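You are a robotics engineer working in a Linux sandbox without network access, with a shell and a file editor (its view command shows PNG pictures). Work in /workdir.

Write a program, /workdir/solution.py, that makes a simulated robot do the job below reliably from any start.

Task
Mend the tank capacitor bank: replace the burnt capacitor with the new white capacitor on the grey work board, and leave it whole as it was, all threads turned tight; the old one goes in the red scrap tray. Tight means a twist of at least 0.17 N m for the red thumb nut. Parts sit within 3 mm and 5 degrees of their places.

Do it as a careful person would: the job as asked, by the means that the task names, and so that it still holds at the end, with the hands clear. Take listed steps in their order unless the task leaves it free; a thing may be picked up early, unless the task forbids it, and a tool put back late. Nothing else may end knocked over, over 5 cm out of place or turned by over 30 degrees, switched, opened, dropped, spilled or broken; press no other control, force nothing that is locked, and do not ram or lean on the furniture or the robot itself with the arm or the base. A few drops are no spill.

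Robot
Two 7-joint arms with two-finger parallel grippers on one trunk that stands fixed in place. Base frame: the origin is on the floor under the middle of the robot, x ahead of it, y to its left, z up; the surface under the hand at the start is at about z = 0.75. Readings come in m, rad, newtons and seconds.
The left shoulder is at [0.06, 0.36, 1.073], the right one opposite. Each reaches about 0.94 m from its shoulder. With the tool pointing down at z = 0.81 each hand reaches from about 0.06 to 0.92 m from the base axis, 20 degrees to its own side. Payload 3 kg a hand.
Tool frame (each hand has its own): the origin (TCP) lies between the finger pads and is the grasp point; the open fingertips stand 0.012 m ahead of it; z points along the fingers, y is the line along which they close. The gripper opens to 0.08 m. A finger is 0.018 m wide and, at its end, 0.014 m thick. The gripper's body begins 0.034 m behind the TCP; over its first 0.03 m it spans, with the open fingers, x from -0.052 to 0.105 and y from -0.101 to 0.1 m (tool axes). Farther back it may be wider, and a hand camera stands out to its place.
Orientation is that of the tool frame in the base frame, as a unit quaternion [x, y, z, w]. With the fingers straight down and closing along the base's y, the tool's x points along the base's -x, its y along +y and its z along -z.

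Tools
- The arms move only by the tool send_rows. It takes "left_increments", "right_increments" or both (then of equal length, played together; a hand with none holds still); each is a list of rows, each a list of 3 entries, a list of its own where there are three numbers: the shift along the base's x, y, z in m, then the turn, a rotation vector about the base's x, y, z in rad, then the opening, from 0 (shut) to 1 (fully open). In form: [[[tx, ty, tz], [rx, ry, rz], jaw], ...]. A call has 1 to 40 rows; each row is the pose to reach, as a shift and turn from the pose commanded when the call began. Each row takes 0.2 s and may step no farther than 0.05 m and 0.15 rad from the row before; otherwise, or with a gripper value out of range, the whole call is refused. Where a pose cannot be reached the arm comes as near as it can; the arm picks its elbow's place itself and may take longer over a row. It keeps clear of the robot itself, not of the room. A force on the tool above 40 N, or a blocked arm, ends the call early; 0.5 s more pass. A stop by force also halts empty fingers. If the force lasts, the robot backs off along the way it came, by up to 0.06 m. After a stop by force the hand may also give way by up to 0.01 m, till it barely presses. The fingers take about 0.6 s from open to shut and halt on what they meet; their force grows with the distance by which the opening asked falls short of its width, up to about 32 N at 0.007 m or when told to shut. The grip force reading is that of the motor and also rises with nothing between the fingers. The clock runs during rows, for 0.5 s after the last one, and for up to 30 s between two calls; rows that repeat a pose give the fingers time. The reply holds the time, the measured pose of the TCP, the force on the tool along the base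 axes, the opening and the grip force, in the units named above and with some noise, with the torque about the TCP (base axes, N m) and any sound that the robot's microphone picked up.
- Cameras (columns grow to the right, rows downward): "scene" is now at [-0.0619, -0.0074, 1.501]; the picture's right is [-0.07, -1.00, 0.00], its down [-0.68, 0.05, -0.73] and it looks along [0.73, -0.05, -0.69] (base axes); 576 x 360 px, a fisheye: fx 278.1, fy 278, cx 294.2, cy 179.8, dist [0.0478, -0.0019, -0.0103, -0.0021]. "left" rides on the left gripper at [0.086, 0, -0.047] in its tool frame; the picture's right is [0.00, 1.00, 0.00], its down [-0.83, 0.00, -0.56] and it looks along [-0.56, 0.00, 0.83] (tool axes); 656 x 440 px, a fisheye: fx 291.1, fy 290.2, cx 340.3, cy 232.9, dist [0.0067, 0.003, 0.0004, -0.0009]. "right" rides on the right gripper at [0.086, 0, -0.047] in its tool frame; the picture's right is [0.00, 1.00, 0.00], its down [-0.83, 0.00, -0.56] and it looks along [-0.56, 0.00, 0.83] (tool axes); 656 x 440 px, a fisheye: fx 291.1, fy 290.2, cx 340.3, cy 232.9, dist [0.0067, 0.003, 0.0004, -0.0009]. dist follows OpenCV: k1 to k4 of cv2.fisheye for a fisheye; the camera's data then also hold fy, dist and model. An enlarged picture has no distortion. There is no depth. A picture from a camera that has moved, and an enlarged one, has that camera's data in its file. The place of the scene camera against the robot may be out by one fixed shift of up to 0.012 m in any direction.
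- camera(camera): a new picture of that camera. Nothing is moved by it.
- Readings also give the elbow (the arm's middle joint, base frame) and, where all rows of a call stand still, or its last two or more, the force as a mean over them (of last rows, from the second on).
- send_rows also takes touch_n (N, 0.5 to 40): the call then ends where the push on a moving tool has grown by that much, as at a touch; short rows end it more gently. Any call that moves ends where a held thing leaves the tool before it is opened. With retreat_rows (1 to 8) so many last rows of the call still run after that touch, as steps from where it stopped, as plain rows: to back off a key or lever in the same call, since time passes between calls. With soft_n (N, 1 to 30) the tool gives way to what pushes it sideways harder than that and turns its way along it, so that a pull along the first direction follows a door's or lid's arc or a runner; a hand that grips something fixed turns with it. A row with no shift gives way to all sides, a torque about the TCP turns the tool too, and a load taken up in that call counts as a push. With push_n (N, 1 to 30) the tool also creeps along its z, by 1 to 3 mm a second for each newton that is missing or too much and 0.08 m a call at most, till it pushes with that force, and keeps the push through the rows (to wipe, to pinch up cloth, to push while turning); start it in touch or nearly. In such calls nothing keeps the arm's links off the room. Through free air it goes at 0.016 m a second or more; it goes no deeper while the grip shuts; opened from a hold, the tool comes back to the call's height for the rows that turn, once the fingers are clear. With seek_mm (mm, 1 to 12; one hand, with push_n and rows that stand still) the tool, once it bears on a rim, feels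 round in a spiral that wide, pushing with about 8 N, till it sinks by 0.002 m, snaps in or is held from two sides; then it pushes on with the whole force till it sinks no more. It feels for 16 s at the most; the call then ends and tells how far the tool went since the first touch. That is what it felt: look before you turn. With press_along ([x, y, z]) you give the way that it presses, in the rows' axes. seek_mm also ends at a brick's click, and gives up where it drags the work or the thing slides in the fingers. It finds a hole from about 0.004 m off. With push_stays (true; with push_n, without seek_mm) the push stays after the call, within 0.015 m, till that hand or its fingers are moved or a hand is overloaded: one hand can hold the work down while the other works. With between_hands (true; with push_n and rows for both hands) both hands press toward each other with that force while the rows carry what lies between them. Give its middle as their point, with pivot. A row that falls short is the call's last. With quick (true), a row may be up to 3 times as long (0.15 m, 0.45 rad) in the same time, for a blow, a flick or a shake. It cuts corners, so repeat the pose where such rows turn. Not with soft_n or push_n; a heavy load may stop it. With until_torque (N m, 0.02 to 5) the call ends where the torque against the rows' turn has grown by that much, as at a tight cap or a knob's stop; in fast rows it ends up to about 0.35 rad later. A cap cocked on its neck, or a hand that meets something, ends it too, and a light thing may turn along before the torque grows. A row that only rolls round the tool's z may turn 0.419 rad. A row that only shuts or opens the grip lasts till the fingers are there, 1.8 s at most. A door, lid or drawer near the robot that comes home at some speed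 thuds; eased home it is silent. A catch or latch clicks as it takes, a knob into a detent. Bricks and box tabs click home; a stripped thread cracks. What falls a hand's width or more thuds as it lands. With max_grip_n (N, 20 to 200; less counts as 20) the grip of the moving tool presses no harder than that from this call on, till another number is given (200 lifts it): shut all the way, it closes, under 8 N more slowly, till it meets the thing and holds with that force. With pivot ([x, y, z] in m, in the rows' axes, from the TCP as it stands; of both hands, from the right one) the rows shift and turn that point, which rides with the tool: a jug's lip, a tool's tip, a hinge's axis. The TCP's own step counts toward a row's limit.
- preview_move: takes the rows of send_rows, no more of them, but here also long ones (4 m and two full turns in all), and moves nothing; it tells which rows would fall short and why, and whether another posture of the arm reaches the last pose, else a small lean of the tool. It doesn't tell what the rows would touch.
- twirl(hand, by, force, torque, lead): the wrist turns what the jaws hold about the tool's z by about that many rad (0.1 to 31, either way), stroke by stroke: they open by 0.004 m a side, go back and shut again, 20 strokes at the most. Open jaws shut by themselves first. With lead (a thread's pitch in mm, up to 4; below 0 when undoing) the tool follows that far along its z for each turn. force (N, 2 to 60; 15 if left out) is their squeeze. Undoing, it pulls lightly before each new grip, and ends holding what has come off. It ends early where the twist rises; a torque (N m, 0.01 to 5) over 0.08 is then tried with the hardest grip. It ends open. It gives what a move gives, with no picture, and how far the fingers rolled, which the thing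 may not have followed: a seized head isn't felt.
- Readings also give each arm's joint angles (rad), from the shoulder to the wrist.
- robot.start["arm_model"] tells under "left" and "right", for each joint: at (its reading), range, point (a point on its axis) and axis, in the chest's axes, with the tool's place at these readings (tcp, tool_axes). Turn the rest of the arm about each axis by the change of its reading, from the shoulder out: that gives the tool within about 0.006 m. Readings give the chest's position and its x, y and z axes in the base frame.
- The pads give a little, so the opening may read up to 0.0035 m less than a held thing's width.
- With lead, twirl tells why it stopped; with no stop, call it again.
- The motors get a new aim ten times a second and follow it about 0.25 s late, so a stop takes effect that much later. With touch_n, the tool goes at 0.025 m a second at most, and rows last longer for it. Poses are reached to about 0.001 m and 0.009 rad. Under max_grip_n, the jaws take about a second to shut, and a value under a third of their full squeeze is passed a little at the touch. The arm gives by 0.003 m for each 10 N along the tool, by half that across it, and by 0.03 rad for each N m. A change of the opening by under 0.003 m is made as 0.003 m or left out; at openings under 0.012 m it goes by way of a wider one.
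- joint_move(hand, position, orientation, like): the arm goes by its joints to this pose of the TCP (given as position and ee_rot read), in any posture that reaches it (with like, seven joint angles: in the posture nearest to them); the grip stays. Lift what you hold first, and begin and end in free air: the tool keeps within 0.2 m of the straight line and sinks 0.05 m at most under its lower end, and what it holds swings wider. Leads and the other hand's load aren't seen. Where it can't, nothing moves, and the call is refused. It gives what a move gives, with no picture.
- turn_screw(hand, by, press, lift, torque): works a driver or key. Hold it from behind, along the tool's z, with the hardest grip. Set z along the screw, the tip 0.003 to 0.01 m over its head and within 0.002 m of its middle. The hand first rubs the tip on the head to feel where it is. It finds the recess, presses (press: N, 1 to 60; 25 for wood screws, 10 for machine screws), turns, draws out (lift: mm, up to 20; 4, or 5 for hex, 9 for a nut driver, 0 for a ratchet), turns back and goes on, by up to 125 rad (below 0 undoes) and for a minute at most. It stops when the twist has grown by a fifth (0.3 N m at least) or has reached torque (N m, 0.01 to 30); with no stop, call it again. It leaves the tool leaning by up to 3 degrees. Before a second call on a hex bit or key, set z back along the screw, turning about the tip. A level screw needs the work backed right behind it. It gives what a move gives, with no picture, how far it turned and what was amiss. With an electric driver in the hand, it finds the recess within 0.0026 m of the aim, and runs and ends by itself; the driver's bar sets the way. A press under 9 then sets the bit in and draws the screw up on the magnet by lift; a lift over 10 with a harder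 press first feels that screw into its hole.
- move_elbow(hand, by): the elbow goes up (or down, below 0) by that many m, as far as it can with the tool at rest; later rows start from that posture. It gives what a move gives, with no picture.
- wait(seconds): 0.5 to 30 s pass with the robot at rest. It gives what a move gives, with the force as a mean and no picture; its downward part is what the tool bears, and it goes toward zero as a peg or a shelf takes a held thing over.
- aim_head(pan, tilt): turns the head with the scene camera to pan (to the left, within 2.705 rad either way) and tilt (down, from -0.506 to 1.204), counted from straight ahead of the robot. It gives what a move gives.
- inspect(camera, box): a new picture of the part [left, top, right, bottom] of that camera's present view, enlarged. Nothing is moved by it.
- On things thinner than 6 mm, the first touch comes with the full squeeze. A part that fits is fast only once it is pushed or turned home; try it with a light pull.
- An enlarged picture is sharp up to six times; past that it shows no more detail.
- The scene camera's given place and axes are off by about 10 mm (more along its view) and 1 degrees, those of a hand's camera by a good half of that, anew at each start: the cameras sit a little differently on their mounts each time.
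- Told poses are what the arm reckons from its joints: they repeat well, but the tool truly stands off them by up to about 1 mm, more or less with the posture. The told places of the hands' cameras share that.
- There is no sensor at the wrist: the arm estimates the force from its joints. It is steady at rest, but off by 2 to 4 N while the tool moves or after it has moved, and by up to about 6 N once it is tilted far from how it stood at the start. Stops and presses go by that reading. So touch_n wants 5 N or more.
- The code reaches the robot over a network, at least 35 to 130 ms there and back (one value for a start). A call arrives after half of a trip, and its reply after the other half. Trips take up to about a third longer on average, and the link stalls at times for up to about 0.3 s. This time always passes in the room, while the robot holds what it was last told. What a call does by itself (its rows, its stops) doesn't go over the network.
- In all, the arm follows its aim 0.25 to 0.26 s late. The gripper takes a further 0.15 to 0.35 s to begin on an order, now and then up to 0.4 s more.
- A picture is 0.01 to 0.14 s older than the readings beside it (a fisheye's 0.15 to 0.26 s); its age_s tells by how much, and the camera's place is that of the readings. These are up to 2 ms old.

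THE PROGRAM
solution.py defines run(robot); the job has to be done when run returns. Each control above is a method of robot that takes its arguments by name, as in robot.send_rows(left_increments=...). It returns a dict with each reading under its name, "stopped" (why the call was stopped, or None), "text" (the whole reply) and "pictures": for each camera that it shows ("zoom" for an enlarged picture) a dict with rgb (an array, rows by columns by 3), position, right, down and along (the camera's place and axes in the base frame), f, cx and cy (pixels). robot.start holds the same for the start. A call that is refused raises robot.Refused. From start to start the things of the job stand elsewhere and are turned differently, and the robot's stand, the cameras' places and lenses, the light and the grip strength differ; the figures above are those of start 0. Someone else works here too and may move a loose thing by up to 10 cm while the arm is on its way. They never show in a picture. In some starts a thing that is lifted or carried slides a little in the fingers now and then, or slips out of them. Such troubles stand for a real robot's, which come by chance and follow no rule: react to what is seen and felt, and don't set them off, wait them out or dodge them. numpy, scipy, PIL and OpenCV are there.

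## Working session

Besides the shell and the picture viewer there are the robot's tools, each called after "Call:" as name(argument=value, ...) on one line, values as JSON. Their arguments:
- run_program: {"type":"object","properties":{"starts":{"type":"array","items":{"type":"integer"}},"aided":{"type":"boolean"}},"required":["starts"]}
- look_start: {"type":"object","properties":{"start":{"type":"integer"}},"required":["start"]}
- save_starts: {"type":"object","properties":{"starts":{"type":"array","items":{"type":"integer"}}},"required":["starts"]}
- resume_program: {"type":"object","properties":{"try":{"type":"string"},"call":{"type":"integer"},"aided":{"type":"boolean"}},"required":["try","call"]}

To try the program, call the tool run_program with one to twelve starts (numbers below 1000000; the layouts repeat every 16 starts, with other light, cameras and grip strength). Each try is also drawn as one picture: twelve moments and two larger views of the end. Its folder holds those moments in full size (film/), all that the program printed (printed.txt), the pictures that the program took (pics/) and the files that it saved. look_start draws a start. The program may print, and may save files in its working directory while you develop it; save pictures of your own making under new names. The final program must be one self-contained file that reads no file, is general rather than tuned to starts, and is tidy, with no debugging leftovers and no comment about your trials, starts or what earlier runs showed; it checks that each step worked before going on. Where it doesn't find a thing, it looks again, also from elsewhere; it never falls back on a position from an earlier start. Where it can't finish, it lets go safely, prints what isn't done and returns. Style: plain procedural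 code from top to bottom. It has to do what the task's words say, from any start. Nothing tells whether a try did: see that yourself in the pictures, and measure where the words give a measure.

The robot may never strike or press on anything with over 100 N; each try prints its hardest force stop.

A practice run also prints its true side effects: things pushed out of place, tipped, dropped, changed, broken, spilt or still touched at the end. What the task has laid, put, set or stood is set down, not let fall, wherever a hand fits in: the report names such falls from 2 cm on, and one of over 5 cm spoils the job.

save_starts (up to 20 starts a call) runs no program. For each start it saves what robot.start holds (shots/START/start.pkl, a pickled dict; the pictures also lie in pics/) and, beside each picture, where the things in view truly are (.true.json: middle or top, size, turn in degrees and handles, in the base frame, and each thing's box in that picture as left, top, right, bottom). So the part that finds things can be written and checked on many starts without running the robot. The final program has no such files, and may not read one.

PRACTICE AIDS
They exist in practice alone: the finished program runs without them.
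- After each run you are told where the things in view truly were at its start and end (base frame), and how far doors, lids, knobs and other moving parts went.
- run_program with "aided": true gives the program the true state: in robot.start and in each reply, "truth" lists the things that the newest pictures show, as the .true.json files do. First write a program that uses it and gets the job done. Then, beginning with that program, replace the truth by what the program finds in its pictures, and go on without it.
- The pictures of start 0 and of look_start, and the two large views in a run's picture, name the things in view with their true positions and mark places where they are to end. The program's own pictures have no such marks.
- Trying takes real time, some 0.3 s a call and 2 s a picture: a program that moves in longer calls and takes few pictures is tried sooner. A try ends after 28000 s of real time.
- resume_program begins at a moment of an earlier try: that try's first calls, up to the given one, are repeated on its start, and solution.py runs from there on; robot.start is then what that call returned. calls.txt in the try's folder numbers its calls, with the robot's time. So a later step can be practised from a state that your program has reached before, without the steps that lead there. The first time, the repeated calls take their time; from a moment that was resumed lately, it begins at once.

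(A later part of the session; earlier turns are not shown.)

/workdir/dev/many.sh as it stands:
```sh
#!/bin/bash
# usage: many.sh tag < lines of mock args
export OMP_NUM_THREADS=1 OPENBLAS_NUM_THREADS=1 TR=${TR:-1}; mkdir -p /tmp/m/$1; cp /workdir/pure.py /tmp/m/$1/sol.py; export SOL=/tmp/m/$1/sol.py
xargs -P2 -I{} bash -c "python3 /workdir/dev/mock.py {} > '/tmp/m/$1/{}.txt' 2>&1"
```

```bash
cd /workdir && cat src/c_move.py src/d_plan.py src/e_track.py
```

```text
# ---------------------------------------------------------------- moving

def tool(hand="left"):
    reading = world["reading"]
    return pose(reading[hand + "_position"], Rotation.from_quat(reading[hand + "_ee_rot"]).as_rotvec())


def hand_pose(position, heading, tilt=0.0, lean=0.0):
    """The tool looks down, its camera trailing the heading; a tilt lowers the camera's side."""
    result = pose(position)
    result[:3, :3] = Rotation.from_euler("ZYX", [heading, -tilt, lean]).as_matrix() @ FINGERS_DOWN
    return result


def middle_heading(frame):
    """The heading at which the wrist is in the middle of its range at this place."""
    x, y, _ = frame[:3, 3] - LEFT_SHOULDER
    return np.arctan2(y, x) - 0.85


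def hand_angles(frame):
    heading, pitch, lean = Rotation.from_matrix(frame[:3, :3] @ FINGERS_DOWN).as_euler("ZYX")
    middle = middle_heading(frame)
    return np.array([middle + wrap(heading - middle), -pitch, lean])


def working_heading():
    """The heading with the camera in front of the board, facing it."""
    return yaw_of(world["board"]["pose"]) - np.pi / 2


def overreach(frame):
    """How much longer the arm would have to be for this pose."""
    to_wrist = frame[:3, 3] - 0.207 * frame[:3, 2] - LEFT_SHOULDER
    along = to_wrist @ frame[:3, 2]
    return np.hypot(along, norm(to_wrist - along * frame[:3, 2]) - 0.088) - ARM_LENGTH


def reachable(frame):
    """Whether the wrist's roll and the arm's length allow this pose."""
    roll_room = WRIST_SWEEP / 2 - abs(hand_angles(frame)[0] - middle_heading(frame))
    return overreach(frame) < 0 and roll_room > 0.5 * (np.pi - lean_of(frame)) - 0.2


def drawn_in(poses):
    """The poses, each moved toward the shoulder as far as the arm's length demands."""
    return [nudged(p, unit((LEFT_SHOULDER - p[:3, 3]) * (1, 1, 0)) * 1.2 * max(overreach(p), 0))
            for p in poses]


def path(start, goal, step, turn_step=0.13):
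    """Poses from start to goal along a straight line, the wrist staying within its range."""
    first, last = (np.r_[frame[:3, 3], hand_angles(frame)] for frame in (start, goal))
    count = int(max(norm((last - first)[:3]) / step, np.abs(last - first)[3:].sum() / turn_step)) + 1
    return [hand_pose(between[:3], *between[3:]) for between in np.linspace(first, last, count + 1)[1:]]


def row(shift=(0, 0, 0), turn=(0, 0, 0)):
    return [[float(x) for x in shift], [float(x) for x in turn], world["opening"] / FULL_OPENING]


def send(rows, **options):
    """Plays rows on the left arm and tells whether they ran to their end."""
    reading = world["reading"] = world["robot"].send_rows(left_increments=rows, **options)
    held = world["held"]
    if held:
        held["pose"] = tool() @ held["grip"]
        if reading["left_opening"] < held["shape"]["width"] - 0.005:
            world["held"] = None
            raise Astray("it slipped out of the fingers")
    return not reading["stopped"]


def follow(poses, **options):
    """Moves through the poses and tells whether it got to the last."""
    start = tool()
    for first in range(0, len(poses), 22):
        part = poses[first:first + 22]
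        if not send([row(p[:3, 3] - start[:3, 3], turn_between(start, p)) for p in part], **options):
            return False
        start = part[-1]
    return True


def feel_along(height, force=7):
    """Goes straight up or down to this height and tells whether a touch stopped it sooner."""
    return not follow(path(tool(), at_height(tool(), height), 0.005), touch_n=force)


def set_fingers(opening):
    world["opening"] = float(opening)
    send([row()])


def roll(opening, rise, angle):
    """Sets the fingers, then the height, then turns the downward hand anticlockwise from above."""
    world["opening"] = float(opening)
    count = int(abs(angle) / 0.4) + 1
    send([row()] + [row(UP * rise, UP * angle * k / count) for k in range(count + 1)])


def hand_points(opening):
    return np.vstack([HAND_BODY, fingers(round(opening * 1000))["bulk"]])


def free_height(poses):
    """The lowest height of the tool at which the hand and its load touch nothing at these poses."""
    held = world["held"]
    points = hand_points(world["reading"]["left_opening"])
    if held:
        points = np.vstack([points, carry(held["grip"], held["shape"]["bulk"])])
    heights = relief(others(held))
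    return max(frame[2, 3] - clearance(carry(frame, points), heights) for frame in poses)


def above(goal, gap, lowest=0.0):
    return at_height(goal, max(free_height([goal]) + gap, goal[2, 3] + gap, lowest))


def travel(goal):
    """Goes to a pose in free air, over everything on the way, and comes to rest there."""
    for _ in range(3):
        start = tool()
        level = free_height([start, goal] + drawn_in(path(start, goal, 0.01, 0.06))) + 0.013
        if distance(at_height(start, goal[2, 3]), goal) < 0.004 and norm(turn_between(start, goal)) < 0.04:
            level = 0.0
        corners = [at_height(end, max(level, end[2, 3])) for end in (start, goal)]
        poses = []
        for begin, end in zip([start] + corners, corners + [goal]):
            if distance(begin, end) > 0.001 or norm(turn_between(begin, end)) > 0.01:
                poses += drawn_in(path(begin, end, 0.035) + [end])
        arrived = follow((poses or [goal]) + [goal])
        if arrived and distance(tool(), goal) < 0.003 and norm(turn_between(tool(), goal)) < 0.03:
            return
        if not arrived:
            feel_along(tool()[2, 3] + 0.03, force=15)
    raise Unfinished("the hand cannot get to where it is needed")


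def go_over(spot, height, aside=0.0):
    """Brings the tool this high above the table and as nearly over the spot as the arm can."""
    offset = np.r_[spot[:2], world["table"]] - LEFT_SHOULDER
    for share in np.linspace(1, 0.6, 21):
        view = hand_pose(LEFT_SHOULDER + offset * (share, share, 1), working_heading() + aside)
        view = above(view, 0.02, world["table"] + height)
        if reachable(view):
            travel(view)
            return


def rest_right_arm():
    shift = RIGHT_HAND_REST - tool("right")[:3, 3]
    count = int(norm(shift) / 0.045) + 1
    world["reading"] = world["robot"].send_rows(
        right_increments=[[(shift * (k + 1) / count).tolist(), [0, 0, 0], 1.0] for k in range(count)])


# ---------------------------------------------------------------- planning

def hand_fits(frame, width, heights, margin=MARGIN):
    """Whether the hand can be here, both open and shut on a part of this width."""
    return (clearance(carry(frame, hand_points(width + FINGER_ROOM)), heights) > margin
            and clearance(carry(frame, hand_points(width)), heights) > margin
            and reachable(frame))


def arm_agrees(frame):
    """Asks the robot about a pose that leans so far that a joint's limit may forbid it."""
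    if lean_of(frame) > np.pi - 0.2:
        return True
    start = tool()
    rows = [row(p[:3, 3] - start[:3, 3], turn_between(start, p)) for p in path(start, frame, 0.1, 0.5)]
    return "fall short" not in world["robot"].preview_move(left_increments=rows)["text"]


def grasps(thing):
    """Tool poses that would hold the thing, each with a cost that is low for a plain, deep grip."""
    kind, frame = thing["shape"], thing["pose"]
    basis, headings = np.eye(4), working_heading() + TURNS_OF_THE_WRIST
    if kind["form"] == "strip":
        basis = pose(turn=UP * yaw_of(frame)) @ pose(turn=(0, -np.arcsin(frame[2, 0]), 0))
        headings = (-np.pi / 2, np.pi / 2)
    elif abs(frame[2, 2]) < 0.99:
        headings = np.arctan2(frame[1, 2], frame[0, 2]) + np.array([0, np.pi])
    depths, rises = (0.009,), (0.005, 0.0075, 0.0102, 0.0128)
    if lean_of(frame) > STEEP:
        depths, rises = (0.009, 0.003, -0.002, kind["top"] / 2, kind["top"] - 0.009), rises[:2]
    options = []
    for heading, tilt in product(headings, np.arange(-11, 8) * 0.075):
        turned = basis @ hand_pose((0, 0, 0), heading, tilt)
        cost = slant_of(inv(turned) @ frame) + 0.15 * abs(wrap(yaw_of(turned) + np.pi - working_heading()))
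        for depth, rise in product(depths, rises):
            grasp = turned.copy()
            grasp[:3, 3] = carry(frame, (0, 0, kind["top"] - depth)) + UP * rise
            options.append((cost + 15 * rise + 10 * abs(depth - 0.009), grasp))
    return options


def way_in(thing, grasp, heights):
    """The pose to which the open hand can come straight down, to go on along its fingers to the
    grasp; None if the thing itself, or anything on this height map, is in the way."""
    points = hand_points(thing["shape"]["width"] + FINGER_ROOM)
    if depth_in(carry(grasp, points), thing) < -MARGIN:
        for entry in (grasp, grasp @ pose(UP * -0.025)):
            if clearance(carry(entry, points), heights) > MARGIN:
                return entry
    return None


def resting_turns(thing, target):
    """Ways in which the thing may be turned when it is let go: upright, or else leaning ever more.

    A leaning part falls toward upright when let go, if it leans less than it takes to topple it.
    """
    holder, slant = inv(thing["grip"]), slant_of(thing["grip"])
    closing = holder[:3, 1] * np.copysign(1, holder[:3, 1] @ np.cross(UP, holder[:3, 2]))
    if is_seat(target):
        leans = [0] if slant < STEEP else []
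    else:
        leans = (0, np.pi / 2) if target == "tray" else np.arange(0, slant + 0.01, 0.05)
    for lean in leans:
        turned = pose(turn=closing * lean)
        if thing["shape"]["form"] == "strip":
            owner = world["base"] if is_seat(target) else world["board"]
            spins = [yaw_of(owner["pose"]) - yaw_of(turned)]
        else:
            present = yaw_of(turned @ holder) + np.pi
            spins = working_heading() - present + TURNS_OF_THE_WRIST
        yield [nudged(turned, turn=UP * spin) for spin in spins]


def free_spots(thing, target, heights):
    """Points at which the thing could rest at the target, the handiest first."""
    kind = thing["shape"]
    if is_seat(target):
        return [seat_pose(target)[:3, 3]]
    if target == "tray":
        steps = sorted(product((0, 0.018, -0.018), repeat=2), key=norm)
        return [carry(world["tray"]["pose"], (x, y, 0.004)) for x, y in steps]
    length, width = np.ptp(kind["bulk"][:, :2], axis=0) + 0.011
    side = np.sign(carry(inv(world["board"]["pose"]), thing["pose"][:3, 3])[0])
    near, spots = np.multiply(kind["parking"], (side, 1)), []
    if thing["toppled"] or target == "aside":
        near, length, width = OPEN_GROUND, length + 0.025, width + 0.025
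    footprint = np.array([(x, y, 0) for x in np.linspace(-length / 2, length / 2, int(length / 0.005) + 2)
                          for y in np.linspace(-width / 2, width / 2, int(width / 0.005) + 2)])
    grid = product(np.arange(-20, 14) * 0.016, (0.157, 0.138, 0.12, 0.08, 0.04, 0.0, -0.04, -0.08))
    for x, y in sorted(grid, key=lambda xy: norm(np.subtract(xy, near) * (1, 2))):
        points = carry(world["board"]["pose"], footprint + (x, y, 0))
        floors = floor_under(points, heights)
        if np.ptp(floors) < 0.001 and floors[0] < points[0, 2] + 0.001:
            spots.append(np.r_[points[:, :2].mean(0), floors[0]])
    return spots[:60]


def plan_release(thing, target):
    """A tool pose at which the thing, held as it is, rests at the target; None if there is none."""
    heights = relief(others(thing))
    spots = free_spots(thing, target, heights)
    for room, margin in [*product(ROOMS, [MARGIN]), (0, -MARGIN)]:
        release = release_at(thing, target, spots, widened(heights, room), margin)
        if release is not None:
            return release
    return None


def release_at(thing, target, spots, heights, margin):
    """The first tool pose that rests the held thing on one of the spots with room for the hand, or None."""
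    kind, to_tool = thing["shape"], inv(thing["grip"])
    for turns in resting_turns(thing, target):
        body = carry(turns[0], kind["bulk"])[:, 2].min()
        if carry(turns[0] @ to_tool, hand_points(kind["width"]))[:, 2].min() < body + margin:
            continue
        for spot, turned in product(spots, turns):
            middle = carry(turned, (0, 0, kind["top"] / 2))
            release = nudged(turned, spot - np.r_[middle[:2], body]) @ to_tool
            if hand_fits(release, kind["width"], heights, margin) and arm_agrees(release):
                return release
    return None


def plan_grasp(thing, target):
    """A tool pose at which the thing can be gripped and from which it can reach the target."""
    kind, bare, with_it = thing["shape"], relief(others(thing)), relief(others(thing) + [thing])
    spots, maps, tried = free_spots(thing, target, bare), {room: widened(bare, room) for room in ROOMS}, set()
    for (_, grasp), room in sorted(product(grasps(thing), ROOMS), key=lambda way: way[0][0] + ROOMS[way[1]]):
        grip = inv(grasp) @ thing["pose"]
        holding = (room, *np.round(grip[:3, 2:], 3).ravel())
        if holding in tried or not hand_fits(grasp, kind["width"], maps[room]):
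            continue
        if way_in(thing, grasp, with_it) is None:
            continue
        if release_at(dict(thing, grip=grip), target, spots, maps[room], MARGIN) is None:
            tried.add(holding)
        elif arm_agrees(grasp):
            return grasp
    return None


def blocker_of(thing):
    """A loose part but for which the thing could be gripped, and that can be moved; None if there is none."""
    for other in others(thing, world["tray"]):
        if other["place"] == "loose" and distance(other["pose"], thing["pose"]) < 0.15:
            kept, other["pose"] = other["pose"], None
            blocks = plan_grasp(thing, "parked") is not None
            other["pose"] = kept
            if blocks and plan_grasp(other, "aside") is not None:
                return other
    return None


def plan_drag(thing):
    """A tool pose with the shut fingertips on top of the thing, and a shift that would draw it to
    where it can be gripped; None if there is none."""
    heights, bulk = relief(others(thing)), carry(thing["pose"], thing["shape"]["bulk"])
    top = bulk[bulk[:, 2] > bulk[:, 2].max() - 0.001].mean(0)
    for length, turn in product((0.03, 0.018, 0.05, 0.08), (0, 1, -1, 2, -2)):
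        shift = carry(pose(turn=UP * (working_heading() + turn * np.pi / 4)), (-length, 0, 0))
        gaps = [clearance(bulk + share * shift, heights) for share in (0.25, 0.5, 0.75, 1)]
        drawn = dict(thing, pose=nudged(thing["pose"], shift - UP * gaps[-1]))
        if min(gaps) < -0.003 or plan_grasp(drawn, "parked") is None:
            continue
        for tilt, spin in product(sorted(np.arange(-10, 9) * 0.075, key=abs), TURNS_OF_THE_WRIST):
            touch = hand_pose((0, 0, 0), working_heading() + spin, tilt)
            touch = nudged(touch, top - carry(touch, (0.009 * np.sign(tilt), 0, FINGERTIP)))
            if all(hand_fits(nudged(touch, share * shift), 0, heights) for share in (0, 0.5, 1)):
                if arm_agrees(touch):
                    return touch, shift
    return None


def plan_turn(nut, end):
    """The tool pose round a nut on its stud, with the wrist this far (-1 to 1) along its range."""
    spot = nudged(nut["pose"], UP * (NUT["top"] + 0.003))
    return drawn_in([hand_pose(spot[:3, 3], middle_heading(spot) + end * WRIST_SWEEP / 2)])[0]


# ---------------------------------------------------------------- keeping track

def observe():
    """Takes a picture and brings the load, the bank and the loose things near by up to date."""
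    picture = take_picture()
    if world["held"]:
        track_load(picture)
    x, y, z = carry(inv(world["base"]["pose"]), tool()[:3, 3])
    share = track_bank(picture) if abs(x) < 0.11 and abs(y) < 0.04 and z < 0.18 else None
    if share is not None and share <= FAINT:
        refind_bank()
    for thing in others():
        if thing["place"] == "loose":
            sight = picture["eye"] - thing["pose"][:3, 3]
            thing["seen"] = norm(sight) < min(0.3, 3 * sight[2]) and track(thing, picture)
    return picture


def track_load(picture):
    """Measures how far the held part has slid in the fingers."""
    held = world["held"]
    best, best_score = held["pose"], SEEN
    for slide in (0, 0.003, 0.006):
        guess = tool() @ pose(UP * slide) @ held["grip"]
        found, share = fit([dict(held, pose=guess)], [picture], IN_FINGERS, reach=0.0025, about=tool())
        score = (share or 0) - 10 * distance(found, held["pose"])
        if score > best_score:
            best, best_score = found, score
    held["pose"], held["grip"] = best, inv(tool()) @ best


def track_bank(picture):
    """Follows the bank's base, and gives the share of its outline that was found."""
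    found, share = fit([world["base"]], [picture], (0.003, 0.003, 0, 0, 0, 0.03), reach=0.005)
    if (share or 0) > FAINT:
        set_bank(found)
    return share


def refind_bank():
    """Looks for the bank from above: where it was, and then farther and farther round that."""
    last = world["base"]["pose"]
    shifts = sorted(product(np.arange(-3, 4) * 0.035, repeat=2), key=norm)
    for aside in (0, -np.pi / 2):
        go_over(last[:3, 3], 0.22, aside)
        picture = take_picture()
        for shift, spin in product(shifts, (0, 0.3, -0.3)):
            set_bank(nudged(last, (*shift, 0), UP * spin))
            set_bank(fit([world["base"]], [picture], ON_SURFACE, reach=0.025)[0])
            if (track_bank(picture) or 0) > FAINT:
                if (fit([world["base"], *seated()], [picture], ALONG_STUD)[1] or 0) > SURE:
                    return
        set_bank(last)
    raise Unfinished("the bank cannot be found")


def track(thing, picture):
    """Follows a loose thing, also if it has been moved, and tells whether it was seen."""
    found, share = fit([thing], [picture], ON_SURFACE)
    if share is not None and share < SURE:
        elsewhere, better = search(thing, [picture], within=0.13)
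        if better > max(SURE, share + 0.2):
            found, share = elsewhere, better
    if is_seen(share):
        # A known pose is more exact than one picture is, and holds unless the thing has plainly moved.
        stayed = thing["known"] is not None and sideways(thing["shape"], found, thing["known"]) < 0.004
        thing["pose"] = thing["known"] if stayed else found
    return is_seen(share)


def height_on_stud(thing, picture):
    """How high above the board a seated part really sits; None if it is not seen there."""
    best, best_share = None, SEEN
    for rise in (0, 0.003, -0.003, 0.006, -0.006, 0.01):
        found, share = fit([dict(thing, pose=nudged(thing["pose"], UP * rise))], [picture], ALONG_STUD,
                           reach=0.0025)
        if (share or 0) > best_share + 0.03:
            best, best_share = found[2, 3] - world["base"]["pose"][2, 3], share
    return best


def is_sure_of(thing):
    """Whether a thing's pose has just been borne out, by the last picture or by a close look."""
    return thing.pop("examined", False) or thing["seen"] or is_seat(thing["place"])


def find(thing):
    """Looks for a thing from one viewpoint after another, and makes sure of it from close by."""
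    last = thing["pose"]
    thing["pose"], thing["place"] = None, "loose"
    views = [(carry(world["board"]["pose"], (x, y, 0)), 0.22, aside)
             for y, aside in ((0.05, 0), (-0.02, -2.5)) for x in (-0.05, -0.23, 0.13)]
    if last is not None:
        views = [(last[:3, 3], 0.17, aside) for aside in (0, -2.0)] + views
    for spot, height, aside in views:
        go_over(spot, height, aside)
        picture = observe()
        guess, share = search(dict(thing, pose=last), [picture], fallen=True)
        if is_seat(thing["seat"]) and is_seen(share_on_seat(thing, [picture])):
            if examine(thing, seat_pose(thing["seat"])):
                return
        if is_seen(share) and examine(thing, guess):
            return
    raise Unfinished(f"the {thing['name']} cannot be found")


def share_on_seat(thing, pictures):
    if any(other["place"] == thing["seat"] for other in seated()):
        return None
    return fit([dict(thing, pose=seat_pose(thing["seat"]))], pictures, (0.001, 0.001, 0.001, 0, 0, 0))[1]


def examine(thing, guess):
    """Settles a thing's pose from two close views, and tells whether it is really there."""
    pictures = []
    for aside in (0, -np.pi / 2):
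        go_over(guess[:3, 3], 0.13, aside)
        pictures.append(observe())
    trial = dict(thing, pose=guess)
    resting, resting_share = search(trial, pictures, 0.06, fallen=True)
    askew, askew_share = search(trial, pictures, 0.06, fallen=True, freedom=ANYHOW)
    options = [(resting_share, resting, "loose"), (askew_share - 0.04, askew, "loose")]
    if is_seat(thing["seat"]):
        options.append(((share_on_seat(thing, pictures) or 0) + 0.1, seat_pose(thing["seat"]), thing["seat"]))
    share, found, place = max(options, key=lambda option: option[0])
    if not is_seen(share):
        return False
    if place == "loose":
        found = right_way_round(thing["shape"], found, pictures)
    thing.update(pose=found, known=found, place=place, examined=True, toppled=lean_of(found) > STEEP)
    return True


def right_way_round(kind, frame, pictures):
    """The pose or its reverse, for a part whose outline hardly tells one end from the other."""
    if kind is NUT and abs(frame[2, 2]) > 0.9:
        upside_down = any(shows_boss(frame, picture) for picture in pictures)
        return frame if upside_down == (frame[2, 2] < 0) else end_for_end(kind, frame)
    if kind is CAPACITOR and lean_of(frame) > STEEP:
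        return max(frame, end_for_end(kind, frame),
                   key=lambda way: sum(terminal_glint(way, picture) for picture in pictures))
    return frame


def end_for_end(kind, frame):
    return frame @ pose(UP * kind["top"], (np.pi, 0, 0))


def terminal_glint(frame, picture):
    """How much brighter the place of a capacitor's terminal is than what lies on either side of it."""
    axis = carry(frame, UP * (CAPACITOR["top"] + np.linspace(0.003, 0.006, 4)[:, None]))
    across = unit(np.cross(frame[:3, 2], axis[0] - picture["eye"]))
    points = axis + across * np.linspace(-0.005, 0.005, 11)[:, None, None]
    levels = sample(picture, picture["image"], points).mean((1, 2))
    return levels[3:-3].max() - max(levels[0], levels[-1])


def shows_boss(frame, picture):
    """Whether a nut that lies flat shows the dark flank of its boss, and so is upside down."""
    top = carry(frame, UP * NUT["top"] / 2) + UP * NUT["top"] / 2
    toward = picture["eye"] - top
    angles = np.arctan2(toward[1], toward[0]) + np.linspace(-0.6, 0.6, 7)
    rays = np.c_[np.cos(angles), np.sin(angles), 0 * angles][:, None] * np.linspace(0.004, 0.012, 17)[:, None]
    red = sample(picture, picture["image"], top + rays)[..., 0].mean(0)
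    brim = np.minimum(np.maximum.accumulate(red), np.maximum.accumulate(red[::-1])[::-1])
    return bool((red < 0.94 * brim).any())
```

```bash
cd /workdir && sed -n 1,224p src/f_handle.py; cat src/g_run.py
```

```text
# ---------------------------------------------------------------- handling

def aim(plan, thing, target, gap):
    """Hovers over the planned pose until a fresh look no longer changes the plan."""
    goal = plan(thing, target)
    for _ in range(4):
        if goal is None:
            break
        travel(above(goal, gap, world["table"] + 0.08 * (not world["held"])))
        world["picture"] = observe()
        previous, goal = goal, plan(thing, target)
        if goal is not None and distance(goal, previous) < 0.004 and norm(turn_between(goal, previous)) < 0.1:
            break
    return goal


def sink(height, overshoot=0.0):
    """Lowers the tool to a touch, or this far past the height; tells how far above that it ends."""
    if feel_along(height - overshoot) and tool()[2, 3] > height + 0.003:
        feel_along(height - overshoot, force=9)
    return tool()[2, 3] - height


def rise_clear():
    travel(above(tool(), 0.03))


def surround(thing, grasp):
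    """Lowers the open fingers round the thing."""
    if grasp is None or not is_sure_of(thing):
        raise Astray("it is not where it was")
    travel(above(grasp, 0.03))
    if sink(grasp[2, 3]) > 0.003:
        raise Astray("the fingers met something on their way to it")


def check_grip(thing):
    if abs(world["reading"]["left_opening"] - thing["shape"]["width"] + 0.001) > 0.003:
        raise Astray("the fingers did not close on it")


def lift(thing):
    """Takes up the gripped thing and draws it clear of all that it sits on."""
    thing["place"], world["held"] = "held", thing
    clear = above(tool(), 0.005)[2, 3]
    if feel_along(clear, force=15) and feel_along(clear, force=20):
        raise Astray("it is stuck")


def pick(thing, target):
    """Grips the thing in a way that suits the target, and lifts it."""
    world["opening"] = thing["shape"]["width"] + FINGER_ROOM
    grasp = aim(plan_grasp, thing, target, 0.05)
    entry = None if grasp is None else way_in(thing, grasp, relief(others()))
    surround(thing, entry)
    if entry is not grasp and not follow(path(tool(), grasp, 0.005), touch_n=8):
        raise Astray("the fingers met something on their way to it")
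    set_fingers(0)
    check_grip(thing)
    # The pads centre the thing and square it up; in the other directions it stays where it was.
    missed = inv(tool()) @ grasp
    thing["grip"] = (pose(missed[:3, 3] * (1, 0, 1), turn_between(pose(), missed) * (0, 1, 0))
                     @ inv(grasp) @ thing["pose"])
    lift(thing)


def let_go(thing):
    world["held"] = None
    set_fingers(thing["shape"]["width"] + FINGER_ROOM)
    rise_clear()


def line_up(thing, goal):
    """Repeats the approach until the arm's scatter leaves no point of the load far to one side."""
    for _ in range(6):
        travel(goal)
        if sideways(thing["shape"], thing["pose"], goal @ thing["grip"]) < 0.0005:
            return


def put(thing, target):
    """Sets the held thing down at the target; false, and still holding it, if it does not go there."""
    for offset in SEAT_OFFSETS if is_seat(target) else [(0, 0)] * 3:
        release = aim(plan_release, thing, target, 0.014)
        if release is None:
            return False
        if target == "tray" and not is_sure_of(world["tray"]):
            find(world["tray"])
            continue
        if is_seat(target):
            release = release @ pose((*offset, 0))
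            line_up(thing, above(release, 0.004))
        else:
            travel(above(release, 0.004))
        gap = sink(release[2, 3], OVERSHOOT)
        if 0.001 - OVERSHOOT < gap < (0.003 if is_seat(target) else 0.009):
            let_go(thing)
            check_placed(thing, target)
            return True
        feel_along(above(release, 0.005)[2, 3], force=20)
    return False


def check_placed(thing, target):
    """Makes sure by a picture of where the thing has come to rest."""
    if is_seat(target):
        thing["place"], thing["pose"] = target, seat_pose(target)
        height = height_on_stud(thing, observe())
        stayed = height is not None and abs(height - target[1]) < 0.003
    else:
        upright = lean_of(thing["pose"]) < 0.06
        thing["pose"] = nudged(thing["pose"], turn=np.cross(thing["pose"][:3, 2], UP))
        thing["place"], thing["known"] = "loose", thing["pose"]
        observe()
        stayed = upright and thing["seen"] and not thing["toppled"]
    if not stayed:
        find(thing)


def is_at(thing, target):
    if target == "tray":
        middle = carry(inv(world["tray"]["pose"]) @ thing["pose"], UP * thing["shape"]["top"] / 2)
        return np.abs(middle).max() < 0.036
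    return thing["place"] == target if is_seat(target) else not thing["toppled"]


def drag(thing):
    """Presses the shut fingertips on a thing that lies in a tight corner, and draws it out."""
    plan = None if is_seat(thing["place"]) else plan_drag(thing)
    if plan is None:
        raise Unfinished(f"the fingers cannot get round the {thing['name']}")
    touch, shift = plan
    world["opening"] = 0.0
    travel(above(touch, 0.02))
    if abs(sink(touch[2, 3], OVERSHOOT)) < 0.005:
        pressed = nudged(tool(), UP * -0.0015)
        follow([pressed] + path(pressed, nudged(pressed, shift), 0.005), touch_n=20)
    rise_clear()


def take(thing, target):
    """Takes the thing up, and tells where it can go: the target, or else a free spot on the way."""
    if thing["shape"] is NUT and is_seat(thing["place"]):
        unscrew(thing)
        return target
    for step in (target, "parked"):
        if plan_grasp(thing, step) is not None:
            pick(thing, step)
            return step
    blocker = blocker_of(thing)
    if blocker:
        transfer(blocker, "aside")
    else:
        drag(thing)
    raise Astray("the fingers needed more room round it")


def transfer(thing, target):
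    """Moves a part to a seat on the bank, to the "tray", or to a free spot ("parked", or well "aside")."""
    for _ in range(10):
        try:
            step = take(thing, target)
            if put(thing, step):
                if step == target and is_at(thing, target):
                    return
            elif put(thing, "parked"):
                find(thing)
            else:
                raise Unfinished(f"there is no place to put the {thing['name']} down")
        except Astray as trouble:
            recover(thing, trouble)
    raise Unfinished(f"the {thing['name']} does not go where it belongs")


def recover(thing, trouble):
    """Lets go, and finds out where the thing is now."""
    print(f"Looking for the {thing['name']} again: {trouble}.")
    let_go(thing)
    world["robot"].wait(seconds=1.5)
    if not is_seat(thing["place"]) or height_on_stud(thing, observe()) is None:
        find(thing)


# ---------------------------------------------------------------- the nuts

def stroke(nut, angle):
    """Grips the nut and turns it with the wrist: above 0 undoes it, below 0 presses it on."""
    roll(0, -NUT_PRESS * (angle < 0), angle)
    check_grip(nut)
    x, height = nut["place"]
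    nut["place"] = (x, float(np.clip(height + angle * LEAD_PER_RAD, NUT_SEAT, NUT_START)))
    nut["pose"] = seat_pose(nut["place"])


def swing_back(nut, end):
    """Opens the fingers and turns them to where the next stroke begins, level with the nut."""
    goal = plan_turn(nut, end)
    roll(NUT["width"] + FINGER_ROOM, goal[2, 3] - tool()[2, 3], hand_angles(goal)[0] - hand_angles(tool())[0])


def unscrew(nut):
    """Turns the nut until it follows a light pull, and lifts it off."""
    world["opening"] = NUT["width"] + FINGER_ROOM
    surround(nut, aim(plan_turn, nut, -1, 0.04))
    for _ in range(24):
        stroke(nut, np.clip((NUT_START - nut["place"][1]) / LEAD_PER_RAD + 0.3, SHORT_STROKE, WRIST_SWEEP))
        if nut["place"][1] > NUT_START - 0.0003:
            nut["grip"], start = inv(tool()) @ nudged(nut["pose"], centring(nut)), tool()
            send([row(UP * 0.004)] * 3)
            if tool()[2, 3] - start[2, 3] > 0.0025:
                lift(nut)
                return
            send([row(UP * -0.004)])
        swing_back(nut, -1)
    rise_clear()
    raise Unfinished(f"the {nut['name']} does not come off")


def centring(nut):
    return (tool() - nut["pose"])[:3, 3] * (1, 1, 0)


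def run_down(nut):
    """Turns the nut down its stud until it is about to bear on the guard."""
# ---------------------------------------------------------------- the job

def bank_in(pictures):
    """A rough pose of the bank, from the long yellow patch of its guard; None if there is none."""
    for picture in pictures:
        for middle, length, yaw in patches(picture, dict(name="", shape=GUARD), GUARD_SEAT + 0.007):
            if 0.14 < length < 0.26:
                rough = pose(np.r_[middle[:2], world["table"] + BOARD_THICKNESS], UP * yaw)
                return rough if rough[:2, 1] @ middle[:2] < 0 else nudged(rough, turn=UP * np.pi)
    return None


def overview():
    """Finds the bank from afar, then from above, and gives the picture from above."""
    pictures = [prepared(picture) for picture in world["robot"].start["pictures"].values()]
    for y in (0.3, 0.05, -0.15, 0.15):
        world["board"]["pose"] = bank_in(pictures)
        if world["board"]["pose"] is not None:
            go_over(carry(world["board"]["pose"], (-0.06, 0.03, 0)), 0.25)
            picture = take_picture()
            rough = world["board"]["pose"] = bank_in([picture])
            if rough is not None:
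                set_bank(rough)
                return picture
        travel(hand_pose((0.6, y, 1.1), 0))
        pictures = [take_picture()]
    raise Unfinished("the bank cannot be found")


def balance_colours(picture):
    """Scales the colours so that the work board comes out a middle grey."""
    front_strip = list(product(np.linspace(-0.25, 0.25, 40), (0.06, 0.07, 0.08), [0]))
    points = carry(world["board"]["pose"], front_strip)
    points = points[unhidden(picture, points, others())]
    world["gain"] = world["gain"] * 0.55 / np.median(sample(picture, picture["image"], points[None])[0], 0)


def survey_bank(guard, nuts):
    """Measures the bank, and how the camera sits on the hand, from several sides."""
    picture = overview()
    balance_colours(picture)
    pictures = [prepared(picture, picture["hand"])]
    for x, aside in ((0, -np.pi / 2), (0.07, 0), (-0.084, np.pi / 2), (-0.084, 0), (None, None)):
        found, share = fit([world["base"], guard, *nuts], pictures, (0.02, 0.02, 0, 0, 0, 0.1),
                           reach=0.016, camera_play=CAMERA_PLAY)
        set_bank(found)
        if x is not None:
            go_over(carry(found, (x, 0, 0)), 0.15, aside)
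            pictures.append(take_picture())
    if (share or 0) < SURE:
        raise Unfinished("the bank does not look as expected")
    return pictures


def gauge_height(nut):
    """Touches the top of a nut, and moves the whole model to the height that this shows."""
    world["opening"] = NUT["width"] / 2
    top = nut["pose"][2, 3] + NUT["top"] + FINGERTIP
    travel(hand_pose(np.r_[nut["pose"][:2, 3], top + 0.03], working_heading()))
    error = sink(top, 0.03)
    rise_clear()
    if abs(error) > 0.025:
        raise Unfinished("the bank does not stand where it seemed to")
    world["table"] += error
    world["mount"][2] -= error
    for thing in others():
        thing["pose"] = nudged(thing["pose"], UP * error)


def darkest(capacitors, pictures):
    """The capacitor whose side looks darkest."""
    levels = []
    for capacitor in capacitors:
        angles, heights = np.meshgrid(np.linspace(0.6, 2.5, 12), np.linspace(0.012, 0.036, 8))
        side = np.c_[0.013 * np.cos(angles.ravel()), 0.013 * np.sin(angles.ravel()), heights.ravel()]
        points = carry(capacitor["pose"], side)
        levels.append(np.median(np.concatenate([
            sample(picture, picture["image"], points[None])[0, unhidden(picture, points, others())].min(1)
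            for picture in pictures])))
    if not min(levels) < 0.6 * sorted(levels)[1]:
        raise Unfinished("no capacitor looks burnt")
    return capacitors[np.argmin(levels)]


def spot(thing, pictures):
    """Finds a loose thing in the pictures at hand, or else by looking round."""
    found, share = max((search(thing, [picture]) for picture in pictures), key=lambda result: result[1])
    if share > SURE:
        thing["pose"] = found
    else:
        find(thing)


def mend(to_do):
    """Does the job, and strikes each step off the list when it is done."""
    world["board"] = add_thing("work board", BOARD, "fixed")
    world["base"] = add_thing("bank", BASE, "fixed")
    capacitors = [add_thing(f"capacitor {k + 1}", CAPACITOR, (x, CAPACITOR_SEAT)) for k, x in enumerate(CUPS)]
    bar = add_thing("bus bar", BAR, (0, BAR_SEAT))
    sleeves = [add_thing(f"sleeve {k + 1}", SLEEVE, (x, SLEEVE_SEAT)) for k, x in enumerate(STUDS)]
    guard = add_thing("guard", GUARD, (0, GUARD_SEAT))
    nuts = [add_thing(f"nut {k + 1}", NUT, (x, NUT_SEAT)) for k, x in enumerate(STUDS)]
    world["tray"] = add_thing("scrap tray", TRAY)
    new = add_thing("new capacitor", CAPACITOR)

    rest_right_arm()
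    pictures = survey_bank(guard, nuts)
    gauge_height(nuts[0])
    for picture in pictures:
        correct_camera(picture)
    board, share = fit([world["board"]], pictures[::2], (0.03, 0.03, 0, 0, 0, 0.1), reach=0.04)
    if not is_seen(share):
        raise Unfinished("the work board cannot be found")
    world["board"]["pose"] = board
    burnt = darkest(capacitors, pictures)
    burnt.update(name="burnt capacitor", shape=BURNT)
    spot(world["tray"], pictures)
    spot(new, pictures)
    new["seat"] = burnt["seat"]
    for nut in nuts:
        nut["seat"] = (nut["seat"][0], NUT_START)

    stack = [*nuts, guard, *sleeves, bar]
    for part in stack:
        transfer(part, "parked")
    to_do.pop(0)
    transfer(burnt, "tray")
    burnt["place"] = "scrapped"
    to_do.pop(0)
    transfer(new, new["seat"])
    to_do.pop(0)
    for part in reversed(stack):
        transfer(part, part["seat"])
    to_do.pop(0)
    # Both nuts are run down before either is tightened, lest the first one lever the stack.
    for nut in nuts:
        persist(run_down, nut)
    for nut in nuts + nuts[:1]:
        persist(tighten, nut)
    to_do.pop(0)


def withdraw():
    """Sets down whatever is still held, and takes the hand clear of the work."""
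    held = world["held"]
    try:
        if held and not put(held, "parked"):
            sink(world["table"])
    except (Unfinished, Astray) as trouble:
        print(f"The {held['name']} may not be where it was meant to rest: {trouble}.")
    world["held"] = None
    set_fingers(min(world["reading"]["left_opening"] + FINGER_ROOM, FULL_OPENING))
    feel_along(max(tool()[2, 3], world["table"] + 0.15), force=20)
    follow(drawn_in(path(tool(), at_height(tool(), max(tool()[2, 3], world["table"] + 0.25)), 0.035)))


def run(robot):
    world.clear()
    world.update(robot=robot, reading=robot.start, things=[], held=None, opening=0.04,
                 table=TABLE_HEIGHT, mount=np.zeros(6), gain=np.full(3, 1 / 255))
    to_do = ["taking the bank apart", "putting the burnt capacitor in the tray",
             "fitting the new capacitor", "putting the bank together", "tightening the nuts"]
    try:
        mend(to_do)
        print("The bank is mended.")
    except (Unfinished, Astray, robot.Refused) as trouble:
        print(f"Stopped: {trouble}. Not done: {', '.join(to_do)}.")
    withdraw()
```

```bash
cd /workdir && awk 'length>110 {print FILENAME": "FNR": "length}' solution.py; cmp solution.py pure.py && echo same; grep -n "open(\|pickle\|truth\|savez\|imwrite" solution.py; printf "0 0\n5 1\n" | timeout 560 dev/many.sh fin; tail -n 4 /tmp/m/fin/*.txt; cp solution.py dev/v023.py; cp -r src /tmp/src_023
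```

```text
same
==> /tmp/m/fin/0 0.txt <==
   [mock 699] twirl nut0 0.0
The bank is mended.
 700.1  > withdraw
VERDICT ok t 704 own cpu 12 pictures 59

==> /tmp/m/fin/5 1.txt <==
   [mock 676] twirl nut0 0.0
The bank is mended.
 677.1  > withdraw
VERDICT ok t 681 own cpu 11 pictures 55
```

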